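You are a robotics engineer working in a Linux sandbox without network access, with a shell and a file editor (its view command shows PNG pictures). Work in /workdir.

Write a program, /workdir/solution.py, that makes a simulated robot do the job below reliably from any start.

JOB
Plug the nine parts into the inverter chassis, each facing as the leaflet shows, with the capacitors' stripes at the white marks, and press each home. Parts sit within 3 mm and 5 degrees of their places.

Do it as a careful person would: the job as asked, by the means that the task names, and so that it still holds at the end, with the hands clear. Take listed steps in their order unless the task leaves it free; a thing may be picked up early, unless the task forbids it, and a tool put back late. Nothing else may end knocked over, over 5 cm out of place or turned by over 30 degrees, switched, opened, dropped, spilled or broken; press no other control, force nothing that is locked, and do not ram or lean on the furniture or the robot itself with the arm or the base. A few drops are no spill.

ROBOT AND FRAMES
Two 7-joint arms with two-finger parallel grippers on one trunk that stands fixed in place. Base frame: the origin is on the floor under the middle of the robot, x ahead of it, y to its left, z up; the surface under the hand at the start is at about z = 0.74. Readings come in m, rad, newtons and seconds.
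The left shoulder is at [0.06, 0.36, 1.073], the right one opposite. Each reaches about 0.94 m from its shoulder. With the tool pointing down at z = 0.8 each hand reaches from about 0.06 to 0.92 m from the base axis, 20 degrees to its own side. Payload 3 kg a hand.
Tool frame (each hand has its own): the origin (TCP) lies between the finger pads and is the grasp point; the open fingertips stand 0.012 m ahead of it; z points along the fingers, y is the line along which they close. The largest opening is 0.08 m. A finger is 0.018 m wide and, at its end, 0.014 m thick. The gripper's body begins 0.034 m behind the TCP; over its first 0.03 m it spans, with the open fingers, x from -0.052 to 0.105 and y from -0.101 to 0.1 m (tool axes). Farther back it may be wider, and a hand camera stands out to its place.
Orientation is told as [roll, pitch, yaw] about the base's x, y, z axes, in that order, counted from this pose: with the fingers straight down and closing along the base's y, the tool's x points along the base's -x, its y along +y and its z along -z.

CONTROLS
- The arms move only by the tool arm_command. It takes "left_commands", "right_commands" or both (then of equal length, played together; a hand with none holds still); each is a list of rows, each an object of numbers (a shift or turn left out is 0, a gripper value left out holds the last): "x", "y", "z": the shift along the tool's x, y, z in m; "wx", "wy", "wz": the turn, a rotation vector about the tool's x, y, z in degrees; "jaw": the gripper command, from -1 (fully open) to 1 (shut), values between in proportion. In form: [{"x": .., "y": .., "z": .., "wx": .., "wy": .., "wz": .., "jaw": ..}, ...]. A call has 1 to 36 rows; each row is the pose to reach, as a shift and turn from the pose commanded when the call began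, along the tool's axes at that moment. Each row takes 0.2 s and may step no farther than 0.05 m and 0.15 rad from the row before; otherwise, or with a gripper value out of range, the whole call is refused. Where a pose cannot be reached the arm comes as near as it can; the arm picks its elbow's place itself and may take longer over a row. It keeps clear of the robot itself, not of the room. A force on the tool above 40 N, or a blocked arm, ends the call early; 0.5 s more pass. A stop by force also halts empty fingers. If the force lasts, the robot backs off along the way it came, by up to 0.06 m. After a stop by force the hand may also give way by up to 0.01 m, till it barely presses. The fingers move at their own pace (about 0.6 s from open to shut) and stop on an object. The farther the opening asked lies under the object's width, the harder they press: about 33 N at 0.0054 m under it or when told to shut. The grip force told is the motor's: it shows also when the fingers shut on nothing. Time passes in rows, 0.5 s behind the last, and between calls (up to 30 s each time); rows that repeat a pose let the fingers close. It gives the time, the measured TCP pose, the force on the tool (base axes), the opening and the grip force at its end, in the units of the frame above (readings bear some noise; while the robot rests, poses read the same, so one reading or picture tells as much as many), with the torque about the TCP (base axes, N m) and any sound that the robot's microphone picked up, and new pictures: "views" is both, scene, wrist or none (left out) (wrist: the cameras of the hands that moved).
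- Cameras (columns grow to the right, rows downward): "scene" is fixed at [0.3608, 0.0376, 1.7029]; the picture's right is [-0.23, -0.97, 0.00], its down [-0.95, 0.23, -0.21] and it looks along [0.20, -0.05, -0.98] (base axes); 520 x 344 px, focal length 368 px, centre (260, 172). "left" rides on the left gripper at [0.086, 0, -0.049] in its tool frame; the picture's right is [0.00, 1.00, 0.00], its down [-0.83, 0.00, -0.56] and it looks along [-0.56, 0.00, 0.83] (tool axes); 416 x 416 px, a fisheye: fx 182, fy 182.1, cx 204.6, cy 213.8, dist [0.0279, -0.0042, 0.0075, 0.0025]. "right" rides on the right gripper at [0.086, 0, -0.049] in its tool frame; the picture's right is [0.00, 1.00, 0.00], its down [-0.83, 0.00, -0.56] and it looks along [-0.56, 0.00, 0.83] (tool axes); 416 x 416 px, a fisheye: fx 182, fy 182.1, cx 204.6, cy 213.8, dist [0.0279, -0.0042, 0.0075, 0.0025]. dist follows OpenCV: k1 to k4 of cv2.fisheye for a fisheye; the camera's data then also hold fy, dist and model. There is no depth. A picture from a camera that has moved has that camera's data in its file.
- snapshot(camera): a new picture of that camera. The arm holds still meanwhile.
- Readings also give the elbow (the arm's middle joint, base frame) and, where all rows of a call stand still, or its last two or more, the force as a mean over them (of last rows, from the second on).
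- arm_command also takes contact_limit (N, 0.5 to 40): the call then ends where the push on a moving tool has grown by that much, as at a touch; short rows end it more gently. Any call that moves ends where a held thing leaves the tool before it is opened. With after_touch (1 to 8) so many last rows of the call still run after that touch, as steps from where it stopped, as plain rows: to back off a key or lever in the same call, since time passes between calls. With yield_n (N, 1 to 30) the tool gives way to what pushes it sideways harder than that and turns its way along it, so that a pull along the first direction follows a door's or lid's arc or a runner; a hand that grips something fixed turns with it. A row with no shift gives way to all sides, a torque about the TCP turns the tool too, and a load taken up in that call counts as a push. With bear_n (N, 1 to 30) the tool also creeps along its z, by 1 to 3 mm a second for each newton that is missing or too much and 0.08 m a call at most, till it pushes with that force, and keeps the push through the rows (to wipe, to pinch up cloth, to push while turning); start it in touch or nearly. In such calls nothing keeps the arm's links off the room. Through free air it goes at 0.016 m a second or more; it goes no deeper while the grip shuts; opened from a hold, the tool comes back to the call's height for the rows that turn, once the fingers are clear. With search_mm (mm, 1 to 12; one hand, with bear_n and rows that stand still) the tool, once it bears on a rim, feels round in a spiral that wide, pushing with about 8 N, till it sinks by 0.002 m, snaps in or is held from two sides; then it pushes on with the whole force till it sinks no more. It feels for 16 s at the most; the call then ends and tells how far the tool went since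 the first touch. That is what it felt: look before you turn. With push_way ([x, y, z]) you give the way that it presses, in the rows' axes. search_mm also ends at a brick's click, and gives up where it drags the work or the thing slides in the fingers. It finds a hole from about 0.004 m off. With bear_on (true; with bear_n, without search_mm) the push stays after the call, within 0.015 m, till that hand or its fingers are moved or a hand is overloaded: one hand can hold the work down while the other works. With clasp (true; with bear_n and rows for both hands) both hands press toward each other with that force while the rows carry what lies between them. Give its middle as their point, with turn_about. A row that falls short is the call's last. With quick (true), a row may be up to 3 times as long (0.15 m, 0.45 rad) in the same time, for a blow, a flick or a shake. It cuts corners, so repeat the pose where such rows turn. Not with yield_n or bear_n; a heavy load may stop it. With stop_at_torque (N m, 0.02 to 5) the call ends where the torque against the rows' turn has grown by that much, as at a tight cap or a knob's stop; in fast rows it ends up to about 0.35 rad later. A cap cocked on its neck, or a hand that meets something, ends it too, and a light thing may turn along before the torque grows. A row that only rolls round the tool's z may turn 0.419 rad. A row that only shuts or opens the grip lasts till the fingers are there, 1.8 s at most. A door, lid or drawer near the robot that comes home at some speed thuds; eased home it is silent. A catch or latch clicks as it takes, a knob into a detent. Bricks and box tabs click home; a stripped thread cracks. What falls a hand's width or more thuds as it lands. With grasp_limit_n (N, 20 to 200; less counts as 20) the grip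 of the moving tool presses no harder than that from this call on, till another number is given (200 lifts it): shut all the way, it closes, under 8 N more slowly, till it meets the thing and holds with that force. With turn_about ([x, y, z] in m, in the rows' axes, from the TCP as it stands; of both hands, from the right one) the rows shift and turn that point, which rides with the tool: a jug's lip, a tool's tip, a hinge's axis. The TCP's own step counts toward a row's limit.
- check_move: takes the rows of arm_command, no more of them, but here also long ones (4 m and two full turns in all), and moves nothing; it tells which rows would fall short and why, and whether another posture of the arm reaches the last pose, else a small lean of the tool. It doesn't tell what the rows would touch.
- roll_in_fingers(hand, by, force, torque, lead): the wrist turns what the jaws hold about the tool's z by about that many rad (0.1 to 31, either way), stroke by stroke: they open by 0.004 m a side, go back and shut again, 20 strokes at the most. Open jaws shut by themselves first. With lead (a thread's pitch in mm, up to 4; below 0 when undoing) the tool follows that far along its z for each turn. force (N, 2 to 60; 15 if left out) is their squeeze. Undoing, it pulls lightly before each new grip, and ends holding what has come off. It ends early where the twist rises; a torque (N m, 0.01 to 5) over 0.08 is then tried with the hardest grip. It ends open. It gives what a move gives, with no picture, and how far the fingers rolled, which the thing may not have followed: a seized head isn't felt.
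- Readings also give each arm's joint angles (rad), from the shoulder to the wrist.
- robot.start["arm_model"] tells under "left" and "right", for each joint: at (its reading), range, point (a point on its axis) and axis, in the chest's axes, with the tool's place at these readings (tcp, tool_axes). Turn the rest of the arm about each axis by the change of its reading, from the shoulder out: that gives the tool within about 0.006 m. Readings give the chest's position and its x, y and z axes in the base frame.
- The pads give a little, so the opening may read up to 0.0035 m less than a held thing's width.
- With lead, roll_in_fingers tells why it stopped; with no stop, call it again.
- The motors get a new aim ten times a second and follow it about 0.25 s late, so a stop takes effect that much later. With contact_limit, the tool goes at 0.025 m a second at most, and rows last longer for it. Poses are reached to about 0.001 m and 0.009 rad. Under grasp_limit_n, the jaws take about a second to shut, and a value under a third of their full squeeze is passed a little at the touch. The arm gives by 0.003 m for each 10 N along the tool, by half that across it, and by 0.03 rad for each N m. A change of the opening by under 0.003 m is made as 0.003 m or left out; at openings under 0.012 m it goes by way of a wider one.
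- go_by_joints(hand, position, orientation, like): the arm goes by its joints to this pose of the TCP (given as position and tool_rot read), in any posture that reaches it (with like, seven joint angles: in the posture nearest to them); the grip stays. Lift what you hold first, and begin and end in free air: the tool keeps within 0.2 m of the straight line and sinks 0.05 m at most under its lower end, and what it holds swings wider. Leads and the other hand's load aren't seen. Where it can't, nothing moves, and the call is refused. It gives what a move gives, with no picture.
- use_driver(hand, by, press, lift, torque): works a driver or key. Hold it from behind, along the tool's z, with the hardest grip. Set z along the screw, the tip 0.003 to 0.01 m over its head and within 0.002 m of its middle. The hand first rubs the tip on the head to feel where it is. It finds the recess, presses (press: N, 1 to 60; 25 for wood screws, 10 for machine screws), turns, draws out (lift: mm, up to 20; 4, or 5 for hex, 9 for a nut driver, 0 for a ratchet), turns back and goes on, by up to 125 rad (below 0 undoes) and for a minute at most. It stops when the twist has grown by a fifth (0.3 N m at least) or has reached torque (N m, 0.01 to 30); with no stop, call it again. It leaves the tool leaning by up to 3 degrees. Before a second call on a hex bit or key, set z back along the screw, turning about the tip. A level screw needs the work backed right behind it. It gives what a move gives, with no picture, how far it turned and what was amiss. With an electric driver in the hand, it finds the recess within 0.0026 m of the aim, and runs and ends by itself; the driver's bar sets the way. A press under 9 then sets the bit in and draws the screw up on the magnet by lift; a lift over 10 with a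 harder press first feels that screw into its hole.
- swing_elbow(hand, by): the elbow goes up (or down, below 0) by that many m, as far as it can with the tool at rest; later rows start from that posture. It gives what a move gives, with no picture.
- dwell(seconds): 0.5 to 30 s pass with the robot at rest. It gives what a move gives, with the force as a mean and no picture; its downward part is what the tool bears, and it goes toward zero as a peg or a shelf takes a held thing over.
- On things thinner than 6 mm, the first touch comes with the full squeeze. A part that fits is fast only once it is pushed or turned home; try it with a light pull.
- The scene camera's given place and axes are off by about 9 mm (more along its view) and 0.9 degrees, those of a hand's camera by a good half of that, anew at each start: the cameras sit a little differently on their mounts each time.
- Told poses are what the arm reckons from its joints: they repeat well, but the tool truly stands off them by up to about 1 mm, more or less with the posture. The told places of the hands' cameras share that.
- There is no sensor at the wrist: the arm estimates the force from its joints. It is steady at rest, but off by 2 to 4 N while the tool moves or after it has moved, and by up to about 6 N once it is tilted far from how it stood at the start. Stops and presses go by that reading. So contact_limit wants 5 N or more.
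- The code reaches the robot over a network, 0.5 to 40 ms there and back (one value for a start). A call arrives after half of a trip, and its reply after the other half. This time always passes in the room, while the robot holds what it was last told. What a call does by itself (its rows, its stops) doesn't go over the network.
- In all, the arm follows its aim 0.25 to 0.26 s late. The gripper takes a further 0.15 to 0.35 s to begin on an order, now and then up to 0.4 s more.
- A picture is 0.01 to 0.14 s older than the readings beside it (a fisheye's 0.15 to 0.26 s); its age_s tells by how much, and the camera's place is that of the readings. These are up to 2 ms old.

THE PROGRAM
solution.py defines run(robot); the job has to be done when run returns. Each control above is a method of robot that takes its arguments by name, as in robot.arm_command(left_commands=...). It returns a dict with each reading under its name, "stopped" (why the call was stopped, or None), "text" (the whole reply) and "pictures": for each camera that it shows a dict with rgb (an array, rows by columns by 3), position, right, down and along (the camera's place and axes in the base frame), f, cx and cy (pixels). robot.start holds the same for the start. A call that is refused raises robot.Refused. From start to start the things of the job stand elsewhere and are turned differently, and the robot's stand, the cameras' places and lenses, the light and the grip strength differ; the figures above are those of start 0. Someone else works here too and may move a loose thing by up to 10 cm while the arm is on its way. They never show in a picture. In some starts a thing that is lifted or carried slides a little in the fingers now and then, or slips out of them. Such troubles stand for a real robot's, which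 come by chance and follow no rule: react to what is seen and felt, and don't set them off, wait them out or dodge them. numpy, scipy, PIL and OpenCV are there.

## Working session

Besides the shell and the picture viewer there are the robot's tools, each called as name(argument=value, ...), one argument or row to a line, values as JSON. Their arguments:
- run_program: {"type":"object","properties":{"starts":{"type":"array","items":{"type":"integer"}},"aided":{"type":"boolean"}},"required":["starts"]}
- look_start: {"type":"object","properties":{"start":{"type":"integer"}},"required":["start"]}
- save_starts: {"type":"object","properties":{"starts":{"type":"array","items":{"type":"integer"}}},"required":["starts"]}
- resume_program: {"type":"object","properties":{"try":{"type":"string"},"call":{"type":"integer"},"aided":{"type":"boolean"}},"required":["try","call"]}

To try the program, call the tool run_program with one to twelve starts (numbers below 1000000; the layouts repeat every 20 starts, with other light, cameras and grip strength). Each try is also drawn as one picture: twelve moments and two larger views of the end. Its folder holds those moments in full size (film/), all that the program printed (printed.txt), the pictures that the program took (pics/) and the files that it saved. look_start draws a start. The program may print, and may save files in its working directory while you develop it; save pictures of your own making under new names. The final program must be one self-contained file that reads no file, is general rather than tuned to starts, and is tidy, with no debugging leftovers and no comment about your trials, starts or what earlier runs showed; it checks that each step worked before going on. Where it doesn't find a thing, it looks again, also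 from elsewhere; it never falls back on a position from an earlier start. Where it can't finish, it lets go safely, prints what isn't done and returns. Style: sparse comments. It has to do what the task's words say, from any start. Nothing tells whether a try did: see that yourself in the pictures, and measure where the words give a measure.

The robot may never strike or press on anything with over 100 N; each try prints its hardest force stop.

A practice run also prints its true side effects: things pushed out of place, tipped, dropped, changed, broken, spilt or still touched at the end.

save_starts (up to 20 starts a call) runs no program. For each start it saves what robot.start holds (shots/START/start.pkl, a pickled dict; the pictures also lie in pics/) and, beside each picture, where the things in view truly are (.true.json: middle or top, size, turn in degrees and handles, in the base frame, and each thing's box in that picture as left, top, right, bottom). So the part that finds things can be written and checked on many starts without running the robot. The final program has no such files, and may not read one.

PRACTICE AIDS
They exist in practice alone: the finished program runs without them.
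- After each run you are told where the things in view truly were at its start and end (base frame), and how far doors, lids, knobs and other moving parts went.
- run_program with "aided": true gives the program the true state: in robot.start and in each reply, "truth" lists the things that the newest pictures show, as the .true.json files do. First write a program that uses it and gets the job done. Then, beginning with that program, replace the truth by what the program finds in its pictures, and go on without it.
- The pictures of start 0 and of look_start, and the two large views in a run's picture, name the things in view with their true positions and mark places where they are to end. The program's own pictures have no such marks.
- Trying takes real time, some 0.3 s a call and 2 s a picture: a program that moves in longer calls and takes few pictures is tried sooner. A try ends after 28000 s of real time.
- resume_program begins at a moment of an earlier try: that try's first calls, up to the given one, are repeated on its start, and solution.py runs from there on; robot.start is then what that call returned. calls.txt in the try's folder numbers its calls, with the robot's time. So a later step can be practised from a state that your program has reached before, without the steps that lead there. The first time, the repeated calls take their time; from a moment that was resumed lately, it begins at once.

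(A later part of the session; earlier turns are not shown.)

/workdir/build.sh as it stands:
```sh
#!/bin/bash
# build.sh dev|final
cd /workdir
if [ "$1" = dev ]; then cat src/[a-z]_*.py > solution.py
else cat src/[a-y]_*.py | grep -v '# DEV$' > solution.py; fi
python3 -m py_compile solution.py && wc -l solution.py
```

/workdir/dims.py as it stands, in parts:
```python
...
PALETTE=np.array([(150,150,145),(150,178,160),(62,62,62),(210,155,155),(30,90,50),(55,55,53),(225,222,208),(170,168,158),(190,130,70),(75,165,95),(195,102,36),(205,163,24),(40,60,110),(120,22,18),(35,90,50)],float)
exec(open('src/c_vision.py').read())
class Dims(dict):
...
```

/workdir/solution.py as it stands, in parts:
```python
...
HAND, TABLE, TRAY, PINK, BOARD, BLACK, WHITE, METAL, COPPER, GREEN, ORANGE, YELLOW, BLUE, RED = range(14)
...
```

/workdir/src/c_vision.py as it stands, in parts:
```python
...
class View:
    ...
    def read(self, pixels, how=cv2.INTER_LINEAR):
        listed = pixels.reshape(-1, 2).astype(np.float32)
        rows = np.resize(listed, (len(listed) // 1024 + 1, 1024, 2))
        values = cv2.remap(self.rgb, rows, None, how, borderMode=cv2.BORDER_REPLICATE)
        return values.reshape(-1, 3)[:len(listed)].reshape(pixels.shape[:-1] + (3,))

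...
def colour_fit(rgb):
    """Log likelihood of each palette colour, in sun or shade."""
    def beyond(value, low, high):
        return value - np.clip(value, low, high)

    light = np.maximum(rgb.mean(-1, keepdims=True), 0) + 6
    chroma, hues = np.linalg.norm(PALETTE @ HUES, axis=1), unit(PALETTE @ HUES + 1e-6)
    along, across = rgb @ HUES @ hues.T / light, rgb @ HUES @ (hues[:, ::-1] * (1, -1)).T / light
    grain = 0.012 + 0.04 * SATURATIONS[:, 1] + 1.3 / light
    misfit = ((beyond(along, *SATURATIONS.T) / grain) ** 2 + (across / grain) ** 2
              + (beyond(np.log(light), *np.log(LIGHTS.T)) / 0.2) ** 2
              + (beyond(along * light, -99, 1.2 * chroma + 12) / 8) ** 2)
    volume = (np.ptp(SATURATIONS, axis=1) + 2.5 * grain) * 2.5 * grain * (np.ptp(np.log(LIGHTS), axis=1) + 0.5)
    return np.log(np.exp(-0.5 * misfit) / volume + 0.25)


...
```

```bash
cd /workdir && cat src/e_arm.py src/f_plan.py
```

```text
# ---------------------------------------------------------------- the arms

DOWN = np.diag([-1.0, 1.0, -1.0])
WIDE_OPEN = 0.08


class Trouble(Exception):
    """A step didn't go as it should."""


def attitude(R):
    """A tool's lean, as a turn vector, and its spin about its own axis."""
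    lean = aligning(UP, -R[:, 2])
    return turn_vector(lean), np.radians(Pose(R=lean.T @ R @ DOWN).yaw)


def wrapped(angle):
    return (angle + np.pi) % (2 * np.pi) - np.pi


class Arm:
    def __init__(self, robot, side):
        self.robot, self.side, self.sign = robot, side, 1 if side == "left" else -1
        model = robot.start["arm_model"][side]
        self.shoulder = np.add(robot.start["chest position"], model["point"][0])
        self.roll_middle, self.roll_span = np.mean(model["range"][6]), np.ptp(model["range"][6]) / 2
        self.rest_pose = Pose((0.40, 0.50 * self.sign, 1.03), DOWN)
        self.reply, self.mount = robot.start, np.zeros(6)

    def reading(self, name):
        return np.array(self.reply[f"{self.side}_{name}"], float)

    @property
    def pose(self):
        return Pose(self.reading("position"), Rotation.from_euler("xyz", self.reading("tool_rot")).as_matrix() @ DOWN)

    @property
    def width(self):
        return float(self.reading("width"))

    def view(self, picture):
        return View(picture, self.mount, (Shape(fingers(self.width, 1.5) + PALM), self.pose))

    def posture(self, places, turns):
        """Roughly, with the elbow up: the reach, the wrist's bend and the last joint's angle from its middle."""
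        back = places - 0.207 * turns[..., 2] - self.shoulder
        reach = np.linalg.norm(back, axis=-1)
        ahead, aside = unit(back), unit(np.cross(UP, back))
        span = np.clip(reach - 0.07, 0.2, 0.715)[..., None]
        dip = np.arccos((span ** 2 + 0.393 ** 2 - 0.327 ** 2) / (2 * 0.393 * span)) + 0.21
        hinge = np.cross(np.cos(dip) * ahead + np.sin(dip) * np.cross(aside, ahead), turns[..., 2])
        bend = (hinge * aside).sum(-1)
        hinge = hinge + 0.15 * aside
        roll = self.sign * np.arctan2(-(hinge * turns[..., 0]).sum(-1), (hinge * turns[..., 1]).sum(-1))
        return reach, bend, wrapped(roll - self.roll_middle)

    def strain(self, places, turns):
        """A cost for how awkward tool poses are."""
        reach, bend, roll = self.posture(places, turns)
        lean = np.arccos(np.clip(-turns[..., 2, 2], -1, 1))
        excess = [(reach - 0.70) / 0.045, (0.40 - reach) / 0.04, (0.1 - bend) / 0.15,
                  (abs(roll) - self.roll_span + 0.5 + 0.3 * lean) / 0.25]
        return (np.maximum(excess, 0) ** 2).sum(0) + reach + (lean / 0.5) ** 2 + 0.02 * abs(roll)

    def facing(self, place, roll):
        """The upright tool pose at a place with the last joint so many degrees from its middle."""
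        x, y, _ = place - self.shoulder
        return Pose(place, turn(UP * (np.arctan2(y, x) + self.sign * (self.roll_middle + np.radians(roll)))) @ DOWN)

    def route(self, a, b, pace, swing):
        """Tool poses on the way from a to b, spinning the way that the last joint allows."""
        (lean_a, spin_a), (lean_b, spin_b) = attitude(a.R), attitude(b.R)

        def poses(spin, count):
            share = np.linspace(0, 1, count + 1)[:, None]
            return (a.p + share * (b.p - a.p),
                    turn(lean_a + share * (lean_b - lean_a)) @ turn((spin_a + share * spin) * UP) @ DOWN)

        spin = wrapped(spin_b - spin_a)
        if abs(spin) + np.linalg.norm(lean_b - lean_a) + 5 * np.linalg.norm(b.p[:2] - a.p[:2]) > 0.2:
            spin = min((spin + lap * 2 * np.pi for lap in (0, 1, -1)),
                       key=lambda s: abs(np.unwrap(self.posture(*poses(s, 24))[2])).max() + 0.01 * abs(s))
        steps = max(np.linalg.norm(b.p - a.p) / pace, (abs(spin) + np.linalg.norm(lean_b - lean_a)) / swing)
        return tuple(column[1:] for column in poses(spin, int(steps) + 1))

    def path(self, stations, pace, swing):
        legs = zip([self.pose] + stations, stations)
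        return [[Pose(*pose) for pose in zip(*self.route(a, b, pace, swing))] for a, b in legs]

    def rows(self, poses):
        start, rows, swing = self.pose, [], np.zeros(3)
        for pose in poses:
            twist = start.twist_to(pose)
            swing = min(twist[3:], twist[3:] - 2 * np.pi * unit(twist[3:]), key=lambda w: np.linalg.norm(w - swing))
            rows.append(dict(zip(("x", "y", "z", "wx", "wy", "wz"), np.r_[twist[:3], np.degrees(swing)].tolist())))
        return rows

    def command(self, rows, **options):
        self.reply = self.robot.arm_command(**{f"{self.side}_commands": rows}, **options)
        return self.reply

    def can_follow(self, stations):
        rows = self.rows(sum(self.path(stations, 0.3, 0.5), []))
        try:
            text = self.robot.check_move(**{f"{self.side}_commands": rows[:36]})["text"]
        except self.robot.Refused as refusal:
            note("refused", refusal)  # DEV
            return False
        note("check", len(rows), text)  # DEV
        return "would fall short" not in text

    def follow(self, stations, opening, **options):
        """Moves through the stations, pausing at each."""
        poses = sum((leg + leg[-1:] for leg in self.path(stations, 0.035, 0.12)), [])
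        while poses:
            rows = self.rows(poses[:35])
            rows = list(itertools.takewhile(lambda row: np.linalg.norm([row["wx"], row["wy"], row["wz"]]) < 175, rows))
            poses = poses[len(rows):]
            if opening is not None:
                rows[0]["jaw"] = 1 - 2 * min(opening, WIDE_OPEN) / WIDE_OPEN
            if self.command(rows + rows[-1:], **options)["stopped"]:
                raise Trouble(f"the {self.side} arm {self.reply['stopped']}")

    def move(self, stations, opening=None, within=2 * MM, **options):
        for _ in range(3):
            self.follow(stations, opening, **options)
            miss = self.pose.twist_to(stations[-1])
            if np.linalg.norm(miss[:3]) < within and np.linalg.norm(miss[3:]) < 0.02:
                return
            note("miss", miss)  # DEV
            stations = stations[-1:]
        if np.linalg.norm(miss[:3]) > within + 2 * MM or np.linalg.norm(miss[3:]) > 0.04:
            raise Trouble(f"the {self.side} arm doesn't reach its aim")

    def set_jaws(self, opening):
        self.command([{"jaw": 1 - 2 * min(opening, WIDE_OPEN) / WIDE_OPEN}])

    def press(self, force, **options):
        """Bears straight down with a force; true if something snapped home."""
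        reply = self.command([{}] * 6, bear_n=force, push_way=(-self.pose.R[2]).tolist(), **options)
        note("press", force, reply["t"], reply.get("heard"), self.reading("wrist_force"), reply["stopped"])  # DEV
        return "snap" in str(reply.get("heard"))


# ---------------------------------------------------------------- choosing grasps and places

class Grasps:
    """Tool poses in a part's frame, each with the width that it takes and a cost."""

    def __init__(self, places, turns, widths, costs):
        self.places, self.turns, self.widths, self.costs = self.columns = places, turns, widths, costs

    def __getitem__(self, which):
        return Grasps(*(column[which] for column in self.columns))

    def __len__(self):
        return len(self.costs)

    def at(self, pose):
        return pose(self.places), pose.R @ self.turns

    def clear_at(self, pose, relief, least=1.2 * MM):
        """Those that leave the hand clear of everything with the part at a pose; close calls cost more."""
        turns = self.at(pose)[1]
        some = self[(turns[:, 2, 2] < -0.45) & (abs(turns[:, 2, 1]) < 0.43)]
        gaps = relief.clearance(*some.at(pose), some.widths)
        costs = some.costs + np.maximum(1 - gaps / (5 * MM), 0) ** 2 + 8 * some.at(pose)[1][:, 2, 1] ** 2
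        return Grasps(some.places, some.turns, some.widths, costs)[gaps > least]


@functools.lru_cache(None)
def pinch_grasps(kind, pinch):
    azimuth, x, y, width, length, low, high = pinch
    across = about("z", azimuth)[:, 0]
    along, origin = np.cross(across, UP), np.array([x, y, 0.0])
    side = 2 * min(4, length // 4)
    u, z, angle = (g.ravel() for g in np.meshgrid(np.arange(-side, side + 1, 2), np.arange(high + 6, low - 3, -2),
                                                  np.radians(np.arange(-148, 149, 4))))

    def on_pad(points):
        du, dz = np.float32(points[:, 0] - u[:, None]), np.float32(points[:, 1] - z[:, None])
        sin, cos = np.float32(np.sin(angle)[:, None]), np.float32(np.cos(angle)[:, None])
        return abs(du * cos + dz * sin), du * sin - dz * cos

    face = (np.indices((12, 12)).reshape(2, -1).T + 0.5) / 12 * (length, high - low) + (-length / 2, low)
    touch = np.clip(9.5 - np.abs(on_pad(face)), 0, 1).prod(0)
    full = min(length, 18) * min(high - low, 18)
    cover = np.minimum(touch.mean(1) * length * (high - low) / full, 1)
    lever = touch @ face[:, 0] / (touch.sum(1) + 1e-6) + origin @ along
    costs = 2.5 * (1 - cover) ** 2 + 1 - full / 324 + (lever / 7) ** 2 + (u / 20) ** 2

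    points = (outline_points(kind.shape.prisms, 4 * MM) / MM - origin) @ np.c_[along, UP, across]
    hull, proud = points[ConvexHull(points[:, :2]).vertices], points[abs(points[:, 2]) > width / 2 + 1.5]
    sideways, ahead = on_pad(proud)
    good = (cover > 0.28) & (on_pad(hull)[1] > -32).all(1) & ((sideways > 12) | (ahead > 10.5)).all(1)

    pointing = np.outer(np.sin(angle), along) - np.outer(np.cos(angle), UP)
    places = (origin + np.outer(u, along) + np.outer(z, UP) - 3 * pointing) * MM
    turns = np.stack([np.cross(across, pointing), np.broadcast_to(across, pointing.shape), pointing], 2)
    return [(places[good], turns[good] * flip, np.full(good.sum(), width * MM), costs[good])
            for flip in ((1, 1, 1), (-1, -1, 1))]


def all_grasps(kind):
    return Grasps(*map(np.concatenate, zip(*sum((pinch_grasps(kind, pinch) for pinch in kind.pinches), []))))


class Plan:
    """One hand takes a part and brings it to a seat on a base, or on the table."""

    def __init__(self, cost, arm, grasp, base, seat):
        self.cost, self.arm, self.base, self.seat = cost, arm, base, seat
        self.grasp, self.width = Pose(grasp.places, grasp.turns), grasp.widths

    @property
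    def goal(self):
        return self.seat if self.base is None else self.base.pose @ self.seat


def free_spots(relief, near):
    """A few well separated places on the table with much room round them."""
    room = ndimage.distance_transform_edt(relief.exact[2::4, 2::4] < TABLE_TOP + MM) * CELL
    cost = (np.linalg.norm(GRID - near[:2], axis=2) + 6 * np.maximum(0.15 - room, 0)
            + 5 * np.maximum(0.36 - GRID[..., 0], 0))
    spots = []
    for _ in range(5):
        spots.append(np.r_[GRID.reshape(-1, 2)[cost.argmin()], TABLE_TOP])
        cost[np.linalg.norm(GRID - spots[-1][:2], axis=2) < 0.12] = np.inf
    return spots


def still_to_do(pose, home, arms):
    """A guess at the cost of the steps that follow once a part lies at a pose."""
    if pose.tilt < 60:
        holds = [about("z", yaw) @ DOWN for yaw in (0, 180)]
        return 6 + pose.tilt / 15 + min(arm.strain(pose.p, pose.R @ hold) + arm.strain(home.p, home.R @ hold)
                                        for arm in arms for hold in holds)
    top = unit(pose.R[:, 2] * (1, 1, 0) + 1e-6)
    hold = about("z", np.degrees(np.arctan2(top[1], top[0]))) @ about("y", 50) @ DOWN
    return 10 + pose.tilt / 10 + min(arm.strain(pose.p, hold) for arm in arms)


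def plans(scene, arms, part, grasps, relief):
    """Ways to bring a part home or else to a handier place, the best first."""
    held = part.base in arms
    home = scene.chassis.pose @ part.socket

    def options(some, base, seat, extra, count):
        found = []
        for arm in [part.base] if held else arms:
            places, turns = some.at(seat if base is None else base.pose @ seat)
            costs = some.costs + arm.strain(places, turns) + (0 if held else arm.strain(*some.at(part.pose))) + extra
            if base is not None:
                costs += 2 * np.maximum(np.arccos(-turns[:, 2, 2].clip(-1, 1)) / 0.3 - 1, 0) ** 2
            for _ in range(count):
                if len(costs) and costs.min() < 80:
                    best = costs.argmin()
                    found.append(Plan(costs[best], arm, some[best], base, seat))
                    costs[(turns * turns[best]).sum((1, 2)) > 2.93] = np.inf
        return found

    found = sorted(options(grasps.clear_at(home, relief), scene.chassis, part.socket, 0, 5), key=lambda p: p.cost)
    while found and found[0].cost < 9:
        yield found.pop(0)

    if np.linalg.norm(part.pose.p - part.holder.pose(part.nest.p)) > 5 * MM or held:
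        for seat in (part.nest, part.nest @ flat(0, 0, 0, 180)):
            nest = part.holder.pose @ seat
            if relief.gaps(relief.exact, nest(part.shape.skin(4 * MM)[0])) > -10 * MM:
                found += options(grasps.clear_at(nest, relief), part.holder, seat, still_to_do(nest, home, arms) + 2, 2)
    bare, spots = Relief([], 0 * scene.clutter), free_spots(relief, (part.pose.p + home.p) / 2)
    for rest in part.kind.steady:
        middle, depth = rest @ part.shape.centre * (1, 1, 0), (part.shape.corners @ rest[2]).min()
        seats = [(k, flat(*spot, yaw) @ Pose(-middle - depth * UP, rest))
                 for k, spot in enumerate(spots) for yaw in range(0, 360, 30)]
        some = grasps.clear_at(seats[0][1], bare)
        leans = sum(np.arccos(-some.at(pose)[1][:, 2, 2].clip(-1, 1)) ** 2 for pose in (part.pose, seats[0][1]))
        some = some[np.argsort(some.costs + 4 * leans)[:200]]
        for k, seat in seats if len(some) else []:
            found += options(some, None, seat, still_to_do(seat, home, arms) + 0.2 * k, 1)
    for plan in sorted(found, key=lambda p: p.cost):
        tool = plan.goal @ plan.grasp
        if relief.clearance(tool.p[None], tool.R[None], plan.width[None])[0] > MM:
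            yield plan
```

```bash
cd /workdir && cat src/g_job.py src/z_dev.py dev.py
```

```text
# ---------------------------------------------------------------- the job

class Job:
    def __init__(self, robot):
        self.robot, self.scene = robot, Scene()
        self.arms = [Arm(robot, "left"), Arm(robot, "right")]

    def look(self, arm):
        view = arm.view(self.robot.snapshot(camera=arm.side)["pictures"][arm.side])
        keep(view, arm)  # DEV
        return view.balance(self.scene.bodies())

    def headroom(self, arm, relief, places, turns, opening):
        """How far the hand and what it holds stay above everything at these poses."""
        gaps = relief.clearance(places, turns, np.full(len(places), max(opening - 2 * SPARE, 0)))
        for part in self.scene.load(arm):
            points = part.seat(part.shape.skin(4 * MM)[0])
            gaps = np.minimum(gaps, relief.gaps(relief.wide, places[:, None] + points @ turns.transpose(0, 2, 1)))
        return gaps

    def crossing(self, arm, start, goal, opening, relief):
        """Stations that lead up, across above everything and down to the goal."""
        places, turns = arm.route(start, goal, 8 * MM, 0.07)
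        level = (places[:, 2] - self.headroom(arm, relief, places, turns, opening)).max() + 0.018
        return [pose.shifted(UP * (level - pose.p[2])) for pose in (start, goal) if level > pose.p[2] + MM] + [goal]

    def above(self, arm, pose, opening, relief):
        """The pose drawn back, square to the fingers' closing line, till it is clear of everything."""
        way = unit(UP - pose.R[2, 1] * pose.R[:, 1])
        for _ in range(3):
            pose = pose.shifted(way * max(0.02 - self.headroom(arm, relief, pose.p[None], pose.R[None], opening)[0], 0))
        return pose

    def give_way(self, arm):
        for other in self.arms:
            if other is not arm and np.linalg.norm(other.pose.p - other.rest_pose.p) > 0.02:
                self.travel(other, other.rest_pose)

    def travel(self, arm, goal, opening=None):
        """Brings the hand to the goal, or as far above it as keeps it clear of everything."""
        if goal is not arm.rest_pose:
            self.give_way(arm)
        relief, room = self.scene.relief(*self.scene.load(arm)), opening or arm.width
        arm.move(self.crossing(arm, arm.pose, self.above(arm, goal, room, relief), room, relief), opening, 6 * MM)

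    def nearest_arm(self, place):
        return min(self.arms, key=lambda arm: np.linalg.norm(place - arm.shoulder))

    def circle_over(self, arm, place, rolls=(-115, 0, 115)):
        """Pictures from several sides, with the hand over a place."""
        offset = place - arm.shoulder
        offset[:2] *= min(1, 0.74 / np.linalg.norm(offset[:2]))
        if arm.posture(arm.pose.p, arm.pose.R)[2] > 0:
            rolls = rolls[::-1]
        views = []
        for roll in rolls:
            self.travel(arm, arm.facing(arm.shoulder + offset, roll), None if self.scene.load(arm) else WIDE_OPEN)
            views.append(self.look(arm))
        return views

    def calibrate(self, arm):
        """Finds how the hand's camera sits on its mount, from views of the chassis."""
        scene, chassis = self.scene, self.scene.chassis
        views = self.circle_over(arm, chassis.pose.p + 0.10 * UP, (-135, -45, 45, 135))
        leaning = arm.facing(chassis.pose.p + 0.075 * UP, 90 * np.sign(arm.posture(arm.pose.p, arm.pose.R)[2]))
        self.travel(arm, leaning @ Pose(R=about("y", 22)))
        views.append(self.look(arm))
        chassis.put(scene.match_base(chassis, views[1:4:2], chassis.pose.p)[1])
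        bodies = scene.bodies(chassis)
        for view in views:
            seen = fit(CHASSIS, chassis.pose, [view], bodies, spreads(8, 1), (10, 7, 5, 3, 2))[0]
            view.own = view.told.twist_to(chassis.pose @ seen.inverse() @ view.pose) - arm.mount
        spread = spreads((9, 9, 0.5), (0.05, 0.05, 4))
        pose, support = fit(CHASSIS, chassis.pose, views, bodies, spread, (3, 3, 2, 1.5), calibrate=True)
        note("calibrate", arm.side, support, arm.mount, pose.p, pose.yaw)  # DEV
        chassis.put(pose)
        return views

    def survey(self):
        scene = self.scene
        views = [arm.view(self.robot.start["pictures"][arm.side]).balance(scene.bodies()) for arm in self.arms]
        for view, arm in zip(views, self.arms):  # DEV
            keep(view, arm, self.robot.start["pictures"][arm.side]["rgb"])  # DEV
        scene.chassis.put(scene.match_base(scene.chassis, views, scene.base_seeds(scene.chassis, views)[0])[1])
        for arm in self.arms:
            views += self.calibrate(arm)
        for _ in scene.trays:
            missing = [tray for tray in scene.trays if not tray.known]
            centre = scene.base_seeds(missing[0], views[:2] + views[2::3])[0]
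            close = self.circle_over(self.nearest_arm(centre), centre + 0.11 * UP)
            matches = [scene.match_base(tray, close, centre) for tray in missing]
            note("trays", [(t.name, round(m[0])) for t, m in zip(missing, matches)])  # DEV
            best = np.argmax([score for score, _ in matches])
            missing[best].put(matches[best][1])
            scene.track_base(missing[best], close, (5, 3, 2, 1.5))
            views += close
            for part in scene.load(missing[best]):
                presence = scene.presence(part, part.pose, close)
                note("nest", part.name, presence)  # DEV
                if presence < 0.3:
                    part.base = part.seat = None
        scene.map_clutter(views)
        for part in scene.parts:
            if not part.known:
                self.examine(part, views[:2] + views[-6:])

    def examine(self, part, views):
        """Looks closely at the likeliest places of a part in the views; true if it is at one of them."""
        scene = self.scene
        centres = scene.seeds(views, [part.colour], scene.relief().exact[2::4, 2::4] + 8 * MM, 6 * MM, 4)
        note("seeds", part.name, centres)  # DEV
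        for score, pose in sorted((scene.match_part(part, views, centre) for centre in centres), key=lambda m: -m[0]):
            if scene.presence(part, pose, views) < 0.2:
                continue
            part.put(pose)
            close = self.circle_over(self.nearest_arm(part.centre), part.centre + 0.055 * UP)
            part.put(scene.match_part(part, close, part.centre)[1])
            if scene.track_part(part, close, spreads(1, 3)):
                note("found", part.name, part.centre, part.pose.yaw, part.pose.tilt)  # DEV
                return True
            part.base = part.seat = None
        return False

    def review(self, place):
        """Looks round a place again and finds what has moved."""
        scene = self.scene
        arm = ([arm for arm in self.arms if scene.load(arm)] + [self.nearest_arm(place)])[0]
        views = self.circle_over(arm, np.r_[place[:2], 0.92])
        for base in [scene.chassis] + scene.trays:
            if not base.known or np.linalg.norm(base.pose.p[:2] - place[:2]) < 0.22 and not scene.track_base(base, views):
                base.seat = None
                for centre in scene.base_seeds(base, views):
                    base.put(scene.match_base(base, views, centre)[1])
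                    if not scene.track_base(base, views, (5, 3, 2, 1.5)):
                        base.seat = None
        for part in scene.parts:
            if part.known and part.base is not arm and scene.presence(part, part.pose, views) < -0.2:
                part.base = part.seat = None
        for part in scene.parts:
            if not part.known and not scene.load(arm):
                self.examine(part, views)

    def choose(self, part):
        relief = self.scene.relief(part)
        if part.base in self.arms:
            grasp = part.seat.inverse()
            grasps = Grasps(grasp.p[None], grasp.R[None], np.array([part.width]), np.zeros(1))
        else:
            grasps = all_grasps(part.kind).clear_at(part.pose, relief)
        for plan in itertools.islice(plans(self.scene, self.arms, part, grasps, relief), 16):
            pick, place = part.pose @ plan.grasp, plan.goal @ plan.grasp
            stations = [] if part.base in self.arms else [pick.shifted(0.08 * UP), pick, pick.shifted(0.1 * UP)]
            self.give_way(plan.arm)
            note("plan", part.name, plan.arm.side, plan.cost, plan.grasp.p, 180 - pick.tilt, 180 - place.tilt, plan.width * 1000, plan.base and plan.base.name, plan.goal.p, plan.goal.tilt)  # DEV
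            if plan.arm.can_follow(stations + [place.shifted(0.07 * UP), place]):
                return plan
        raise Trouble("no way to take it and bring it on")

    def fetch(self, part):
        """Takes a part in the fingers; gives the plan that it was taken for."""
        scene = self.scene
        for _ in range(3):
            plan, before = self.choose(part), part.pose
            arm = plan.arm
            self.travel(arm, part.pose @ plan.grasp, plan.width + 2 * SPARE)
            views = [self.look(arm)]
            if part.base is not None and not scene.track_base(part.base, views):
                raise Trouble(f"the {part.base.name} has moved")
            spread = spreads((1.5, 1.5, 0.4), (0.5, 0.5, 3))
            if not scene.track_part(part, views, spread, np.eye(3)):
                raise Trouble("it isn't where it was")
            if np.linalg.norm(before.p - part.pose.p) < 3 * MM:
                break
        target = part.pose @ plan.grasp
        arm.move([self.above(arm, target, arm.width, scene.relief()), target], within=1.2 * MM, contact_limit=12)
        arm.set_jaws(0)
        note("grip", arm.width * 1000, target.twist_to(arm.pose), arm.reading("wrist_force"))  # DEV
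        if abs(arm.width + 0.5 * MM - plan.width) > 2 * MM:
            raise Trouble("the fingers didn't close on it as planned")
        part.base, part.seat = arm, plan.grasp.nudged(target.twist_to(arm.pose) * (1, 0, 1, 0, 1, 0)).inverse()
        part.width = arm.width
        return plan

    def deliver(self, part, plan):
        scene, arm = self.scene, part.base
        for _ in range(3):
            self.travel(arm, plan.goal @ part.seat.inverse())
            view = self.look(arm)
            if plan.base is not None and not scene.track_base(plan.base, [view]):
                raise Trouble(f"the {plan.base.name} has moved")
            scene.track_held(part, view)
            slide = plan.grasp.twist_to(part.seat.inverse())
            if np.linalg.norm(slide[:3]) < 2.5 * MM and np.linalg.norm(slide[3:]) < 0.07:
                break
            plan = self.choose(part)
        target = plan.goal @ part.seat.inverse()
        if plan.base is None:
            arm.move([target.shifted(8 * MM * UP), target], within=1.2 * MM, contact_limit=10)
        else:
            self.plug(part, plan, target)
        part.put(part.pose if plan.base is None else plan.goal, plan.base)
        arm.set_jaws(part.width + 2 * SPARE)
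        arm.move([self.above(arm, arm.pose, arm.width, scene.relief())], within=6 * MM)
        views = [self.look(arm)]
        if plan.base is not None:
            scene.track_base(plan.base, views)
        if not scene.track_part(part, views, spreads(1.5, 2)):
            raise Trouble("it didn't stay as it was put")

    def plug(self, part, plan, target):
        arm = part.base
        arm.move([target.shifted(13 * MM * UP)], within=MM, contact_limit=12)
        snapped = arm.press(27 if plan.base is self.scene.chassis else 9, search_mm=4)
        offset = plan.goal.local(part.pose.p)
        note("plug", part.name, snapped, plan.goal.twist_to(part.pose))  # DEV
        if np.linalg.norm(arm.reading("wrist_force")) > 6:
            arm.press(1)
        if not snapped and (offset[2] > 2 * MM or plan.base is self.scene.chassis):
            raise Trouble("it didn't go in")

    def is_home(self, part):
        if not part.known or part.base is not self.scene.chassis:
            return False
        offset = part.socket.twist_to(part.seat)
        return np.linalg.norm(offset[:3]) < 2.5 * MM and np.linalg.norm(offset[3:]) < np.radians(4.5)

    def regroup(self, part):
        """After a mishap: gets the hands clear and looks at how things stand."""
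        scene, place = self.scene, None
        for arm in self.arms:
            for held in scene.load(arm):
                if arm.width < held.width - 3 * MM:
                    held.base = held.seat = None
                    place = arm.pose.p
            if arm.pose.p[2] < 0.9:
                if not scene.load(arm):
                    arm.set_jaws(min(arm.width + 2 * SPARE, WIDE_OPEN))
                arm.move([arm.pose.shifted(0.04 * UP)], within=6 * MM)
                place = arm.pose.p
        self.review(place if place is not None else part.pose.p if part.known else scene.chassis.pose.p)

    def install(self, part):
        for _ in range(8):
            if self.is_home(part):
                return
            try:
                if not part.known:
                    raise Trouble("it isn't in sight")
                self.deliver(part, self.choose(part) if part.base in self.arms else self.fetch(part))
            except Trouble as trouble:
                print(f"{part.name}: {trouble}")
                note("TROUBLE", part.name, trouble)  # DEV
                self.regroup(part)


def run(robot):
    job = Job(robot)
    try:
        job.survey()
        for part in job.scene.parts:
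            job.install(part)
        for arm in job.arms:
            job.travel(arm, arm.rest_pose)
        print("home:", [job.is_home(part) for part in job.scene.parts])
    finally:
        dump(job)  # DEV


import pickle, time
KEPT, NOTES = [], []


def fmt(x):
    if isinstance(x, np.ndarray):
        if x.shape == (6,):
            return "[%.1f %.1f %.1f | %.2f %.2f %.2f]" % (*(x[:3] * 1000), *np.degrees(x[3:]))
        return str(np.round(x, 4).tolist())
    if isinstance(x, (float, np.floating)):
        return "%.2f" % x
    return str(x)


def note(*what):
    NOTES.append("%6.1f v%d " % (time.process_time(), len(KEPT) - 1) + " ".join(fmt(x) for x in what))
    if "QUIET" not in globals():
        with open("notes.txt", "a") as f:
            f.write(NOTES[-1] + "\n")


def keep(view, arm, rgb=None):
    KEPT.append(dict(side=arm.side, rgb=np.uint8(view.rgb) if rgb is None else rgb, position=view.told.p,
                     right=view.told.R[:, 0], down=view.told.R[:, 1], along=view.told.R[:, 2], f=view.focal[0],
                     fy=view.focal[1], cx=view.middle[0], cy=view.middle[1], dist=view.bend, width=arm.width,
                     tool=(arm.pose.p, arm.pose.R), joints=arm.reading("joint angles"), t=arm.reply.get("t"),
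                     state=state_of(JOBS[-1])))


def state_of(job):
    return {t.name: (getattr(t.base, "name", getattr(t.base, "side", None)), t.seat and (t.seat.p, t.seat.R))
            for t in [job.scene.chassis] + job.scene.trays + job.scene.parts}


def dump(job):
    pickle.dump(dict(views=KEPT, mounts={a.side: a.mount for a in job.arms}, state=state_of(job),
                     clutter=job.scene.clutter), open("log.pkl", "wb"))


JOBS = []
_init = Job.__init__


def _new_init(self, robot):
    JOBS.append(self)
    _init(self, robot)


Job.__init__ = _new_init
import glob,pickle,json,time,os,sys
exec(''.join(open(f).read() for f in sorted(glob.glob('/workdir/src/[a-z]_*.py'))))
from lib import save
def truth_of(n):
    T={}
    for c in('scene','left','right'):
        for t in json.load(open(f'/workdir/shots/{n}/pics/000_{c}.true.json'))['things']: T[(t['name'],tuple(t['centre']))]=t
    return list(T.values())
def overlay(v,sh,pose,others,size=350,pad=1.15,gamma=.7):
    e=Edges(v,sh,pose,others,1.5); px=v.project(pose(e.points)); al=v.project(pose(sh.corners)); c=(al.min(0)+al.max(0))/2; h=np.ptp(al,axis=0).max()/2*pad; s=size/2/h
    M=np.array([[s,0,size/2-s*c[0]],[0,s,size/2-s*c[1]]]); im=cv2.warpAffine(v.rgb,M,(size,size),flags=cv2.INTER_CUBIC)
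    im=np.clip(255*(np.maximum(im,0)/np.percentile(im,99.5))**gamma,0,255).astype(np.uint8)
    for p in px@M[:,:2].T+M[:,2]: cv2.circle(im,(int(round(p[0])),int(round(p[1]))),1 if size>500 else 0,(0,255,255),-1)
    return im
def sheet(path,ims,cols):
    ims=list(ims)
    while len(ims)%cols: ims.append(np.zeros_like(ims[0]))
    save(path,np.vstack([np.hstack(ims[r:r+cols]) for r in range(0,len(ims),cols)]))
wrap=lambda a:(a+180)%360-180
QUIET=True
def load_run(name):
    d=glob.glob(f'/workdir/runs/{name}*')[0]; L=pickle.load(open(d+'/log.pkl','rb')); L['dir']=d; return L
def scene_of(state,tool=None,L=None):
    sc=Scene(); T={t.name:t for t in [sc.chassis]+sc.trays+sc.parts}
    for n,(b,seat) in state.items():
        T[n].seat=seat and Pose(*seat); T[n].base=T.get(b)
        if b in('left','right'): T[n].seat=Pose(*tool)@T[n].seat
    if L is not None: sc.clutter=L['clutter']
    sc.T=T; return sc
def view_of(L,k,sc=None):
    c=L['views'][k]; v=View(c,L['mounts'][c['side']].copy(),(Shape(fingers(c['width'],1.5)+PALM),Pose(*c['tool'])))
    return v.balance((sc or scene_of(c['state'],c['tool'])).bodies())
```

```bash
cd /workdir && python3 - <<'E'
import re
p='src/c_vision.py'; s=open(p).read()
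s=s.replace("""    return np.log(np.exp(-0.5 * misfit) / volume + 0.25)
""","""    fits = np.log(np.exp(-0.5 * misfit) / volume + 0.25)
    fits[..., BLACK] = fits[..., [BLACK, TRAY]].max(-1)
    return fits
""")
open(p,'w').write(s)
E
./build.sh dev
```

```text
1432 solution.py
```

run_program(
  starts=[13],
)

```text
start 13: the program ran to its end; ended at 436 s after 195 calls; force stops 0; side effects: none; picture: runs/010_start13/film.png
truly, at the start (base frame, m): inverter chassis middle [0.599, 0.025, 0.768], turned 24.0 degrees; link capacitor middle [0.64, 0.318, 0.772], turned -90.0 degrees; link capacitor middle [0.64, 0.242, 0.772], turned -90.0 degrees; green terminal block middle [0.593, 0.407, 0.754], turned 128.0 degrees; cartridge fuse middle [0.544, 0.25, 0.76], turned -90.0 degrees; yellow relay middle [0.65, -0.16, 0.767], turned -90.0 degrees; orange terminal block middle [0.65, -0.24, 0.761], turned -90.0 degrees; driver card middle [0.589, -0.16, 0.77], turned -90.0 degrees; driver card middle [0.589, -0.24, 0.77], turned -90.0 degrees; control module middle [0.54, -0.14, 0.757], turned -112.0 degrees; module tray middle [0.59, -0.2, 0.747], turned -90.0 degrees; capacitor tray middle [0.59, 0.28, 0.749], turned -90.0 degrees; yellow banana plug middle [0.772, -0.216, 0.751], turned -90.0 degrees; yellow banana plug middle [0.772, -0.256, 0.751], turned -90.0 degrees; blue banana plug middle [0.772, -0.292, 0.751], turned -90.0 degrees; blue banana plug middle [0.772, -0.332, 0.751], turned -90.0 degrees
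truly, at the end (base frame, m): inverter chassis middle [0.599, 0.025, 0.768], turned 24.0 degrees; link capacitor middle [0.559, 0.058, 0.806], turned 24.0 degrees; link capacitor middle [0.505, 0.035, 0.806], turned 23.0 degrees; green terminal block middle [0.539, -0.058, 0.795], turned 23.0 degrees; cartridge fuse middle [0.536, -0.009, 0.792], turned 24.0 degrees; yellow relay middle [0.611, 0.084, 0.802], turned 23.0 degrees; orange terminal block middle [0.661, 0.104, 0.795], turned 23.0 degrees; driver card middle [0.608, 0.026, 0.805], turned 24.0 degrees; driver card middle [0.668, 0.052, 0.805], turned 23.0 degrees; control module middle [0.611, -0.024, 0.794], turned 24.0 degrees; capacitor tray middle [0.589, 0.28, 0.749], turned -90.0 degrees; grey t-shirt middle [0.709, 0.66, 0.769], its own corners (two of the hem, then the upper outer ends) [[0.613, 0.786, 0.745], [0.607, 0.582, 0.742], [0.684, 0.743, 0.759], [0.788, 0.711, 0.769]], the middle of its top edge [0.805, 0.736, 0.742], 21% lying open
second driver card: it isn't where it was
home: [np.True_, False, np.True_, np.True_, np.True_, np.True_, np.True_, np.True_, np.True_]
```

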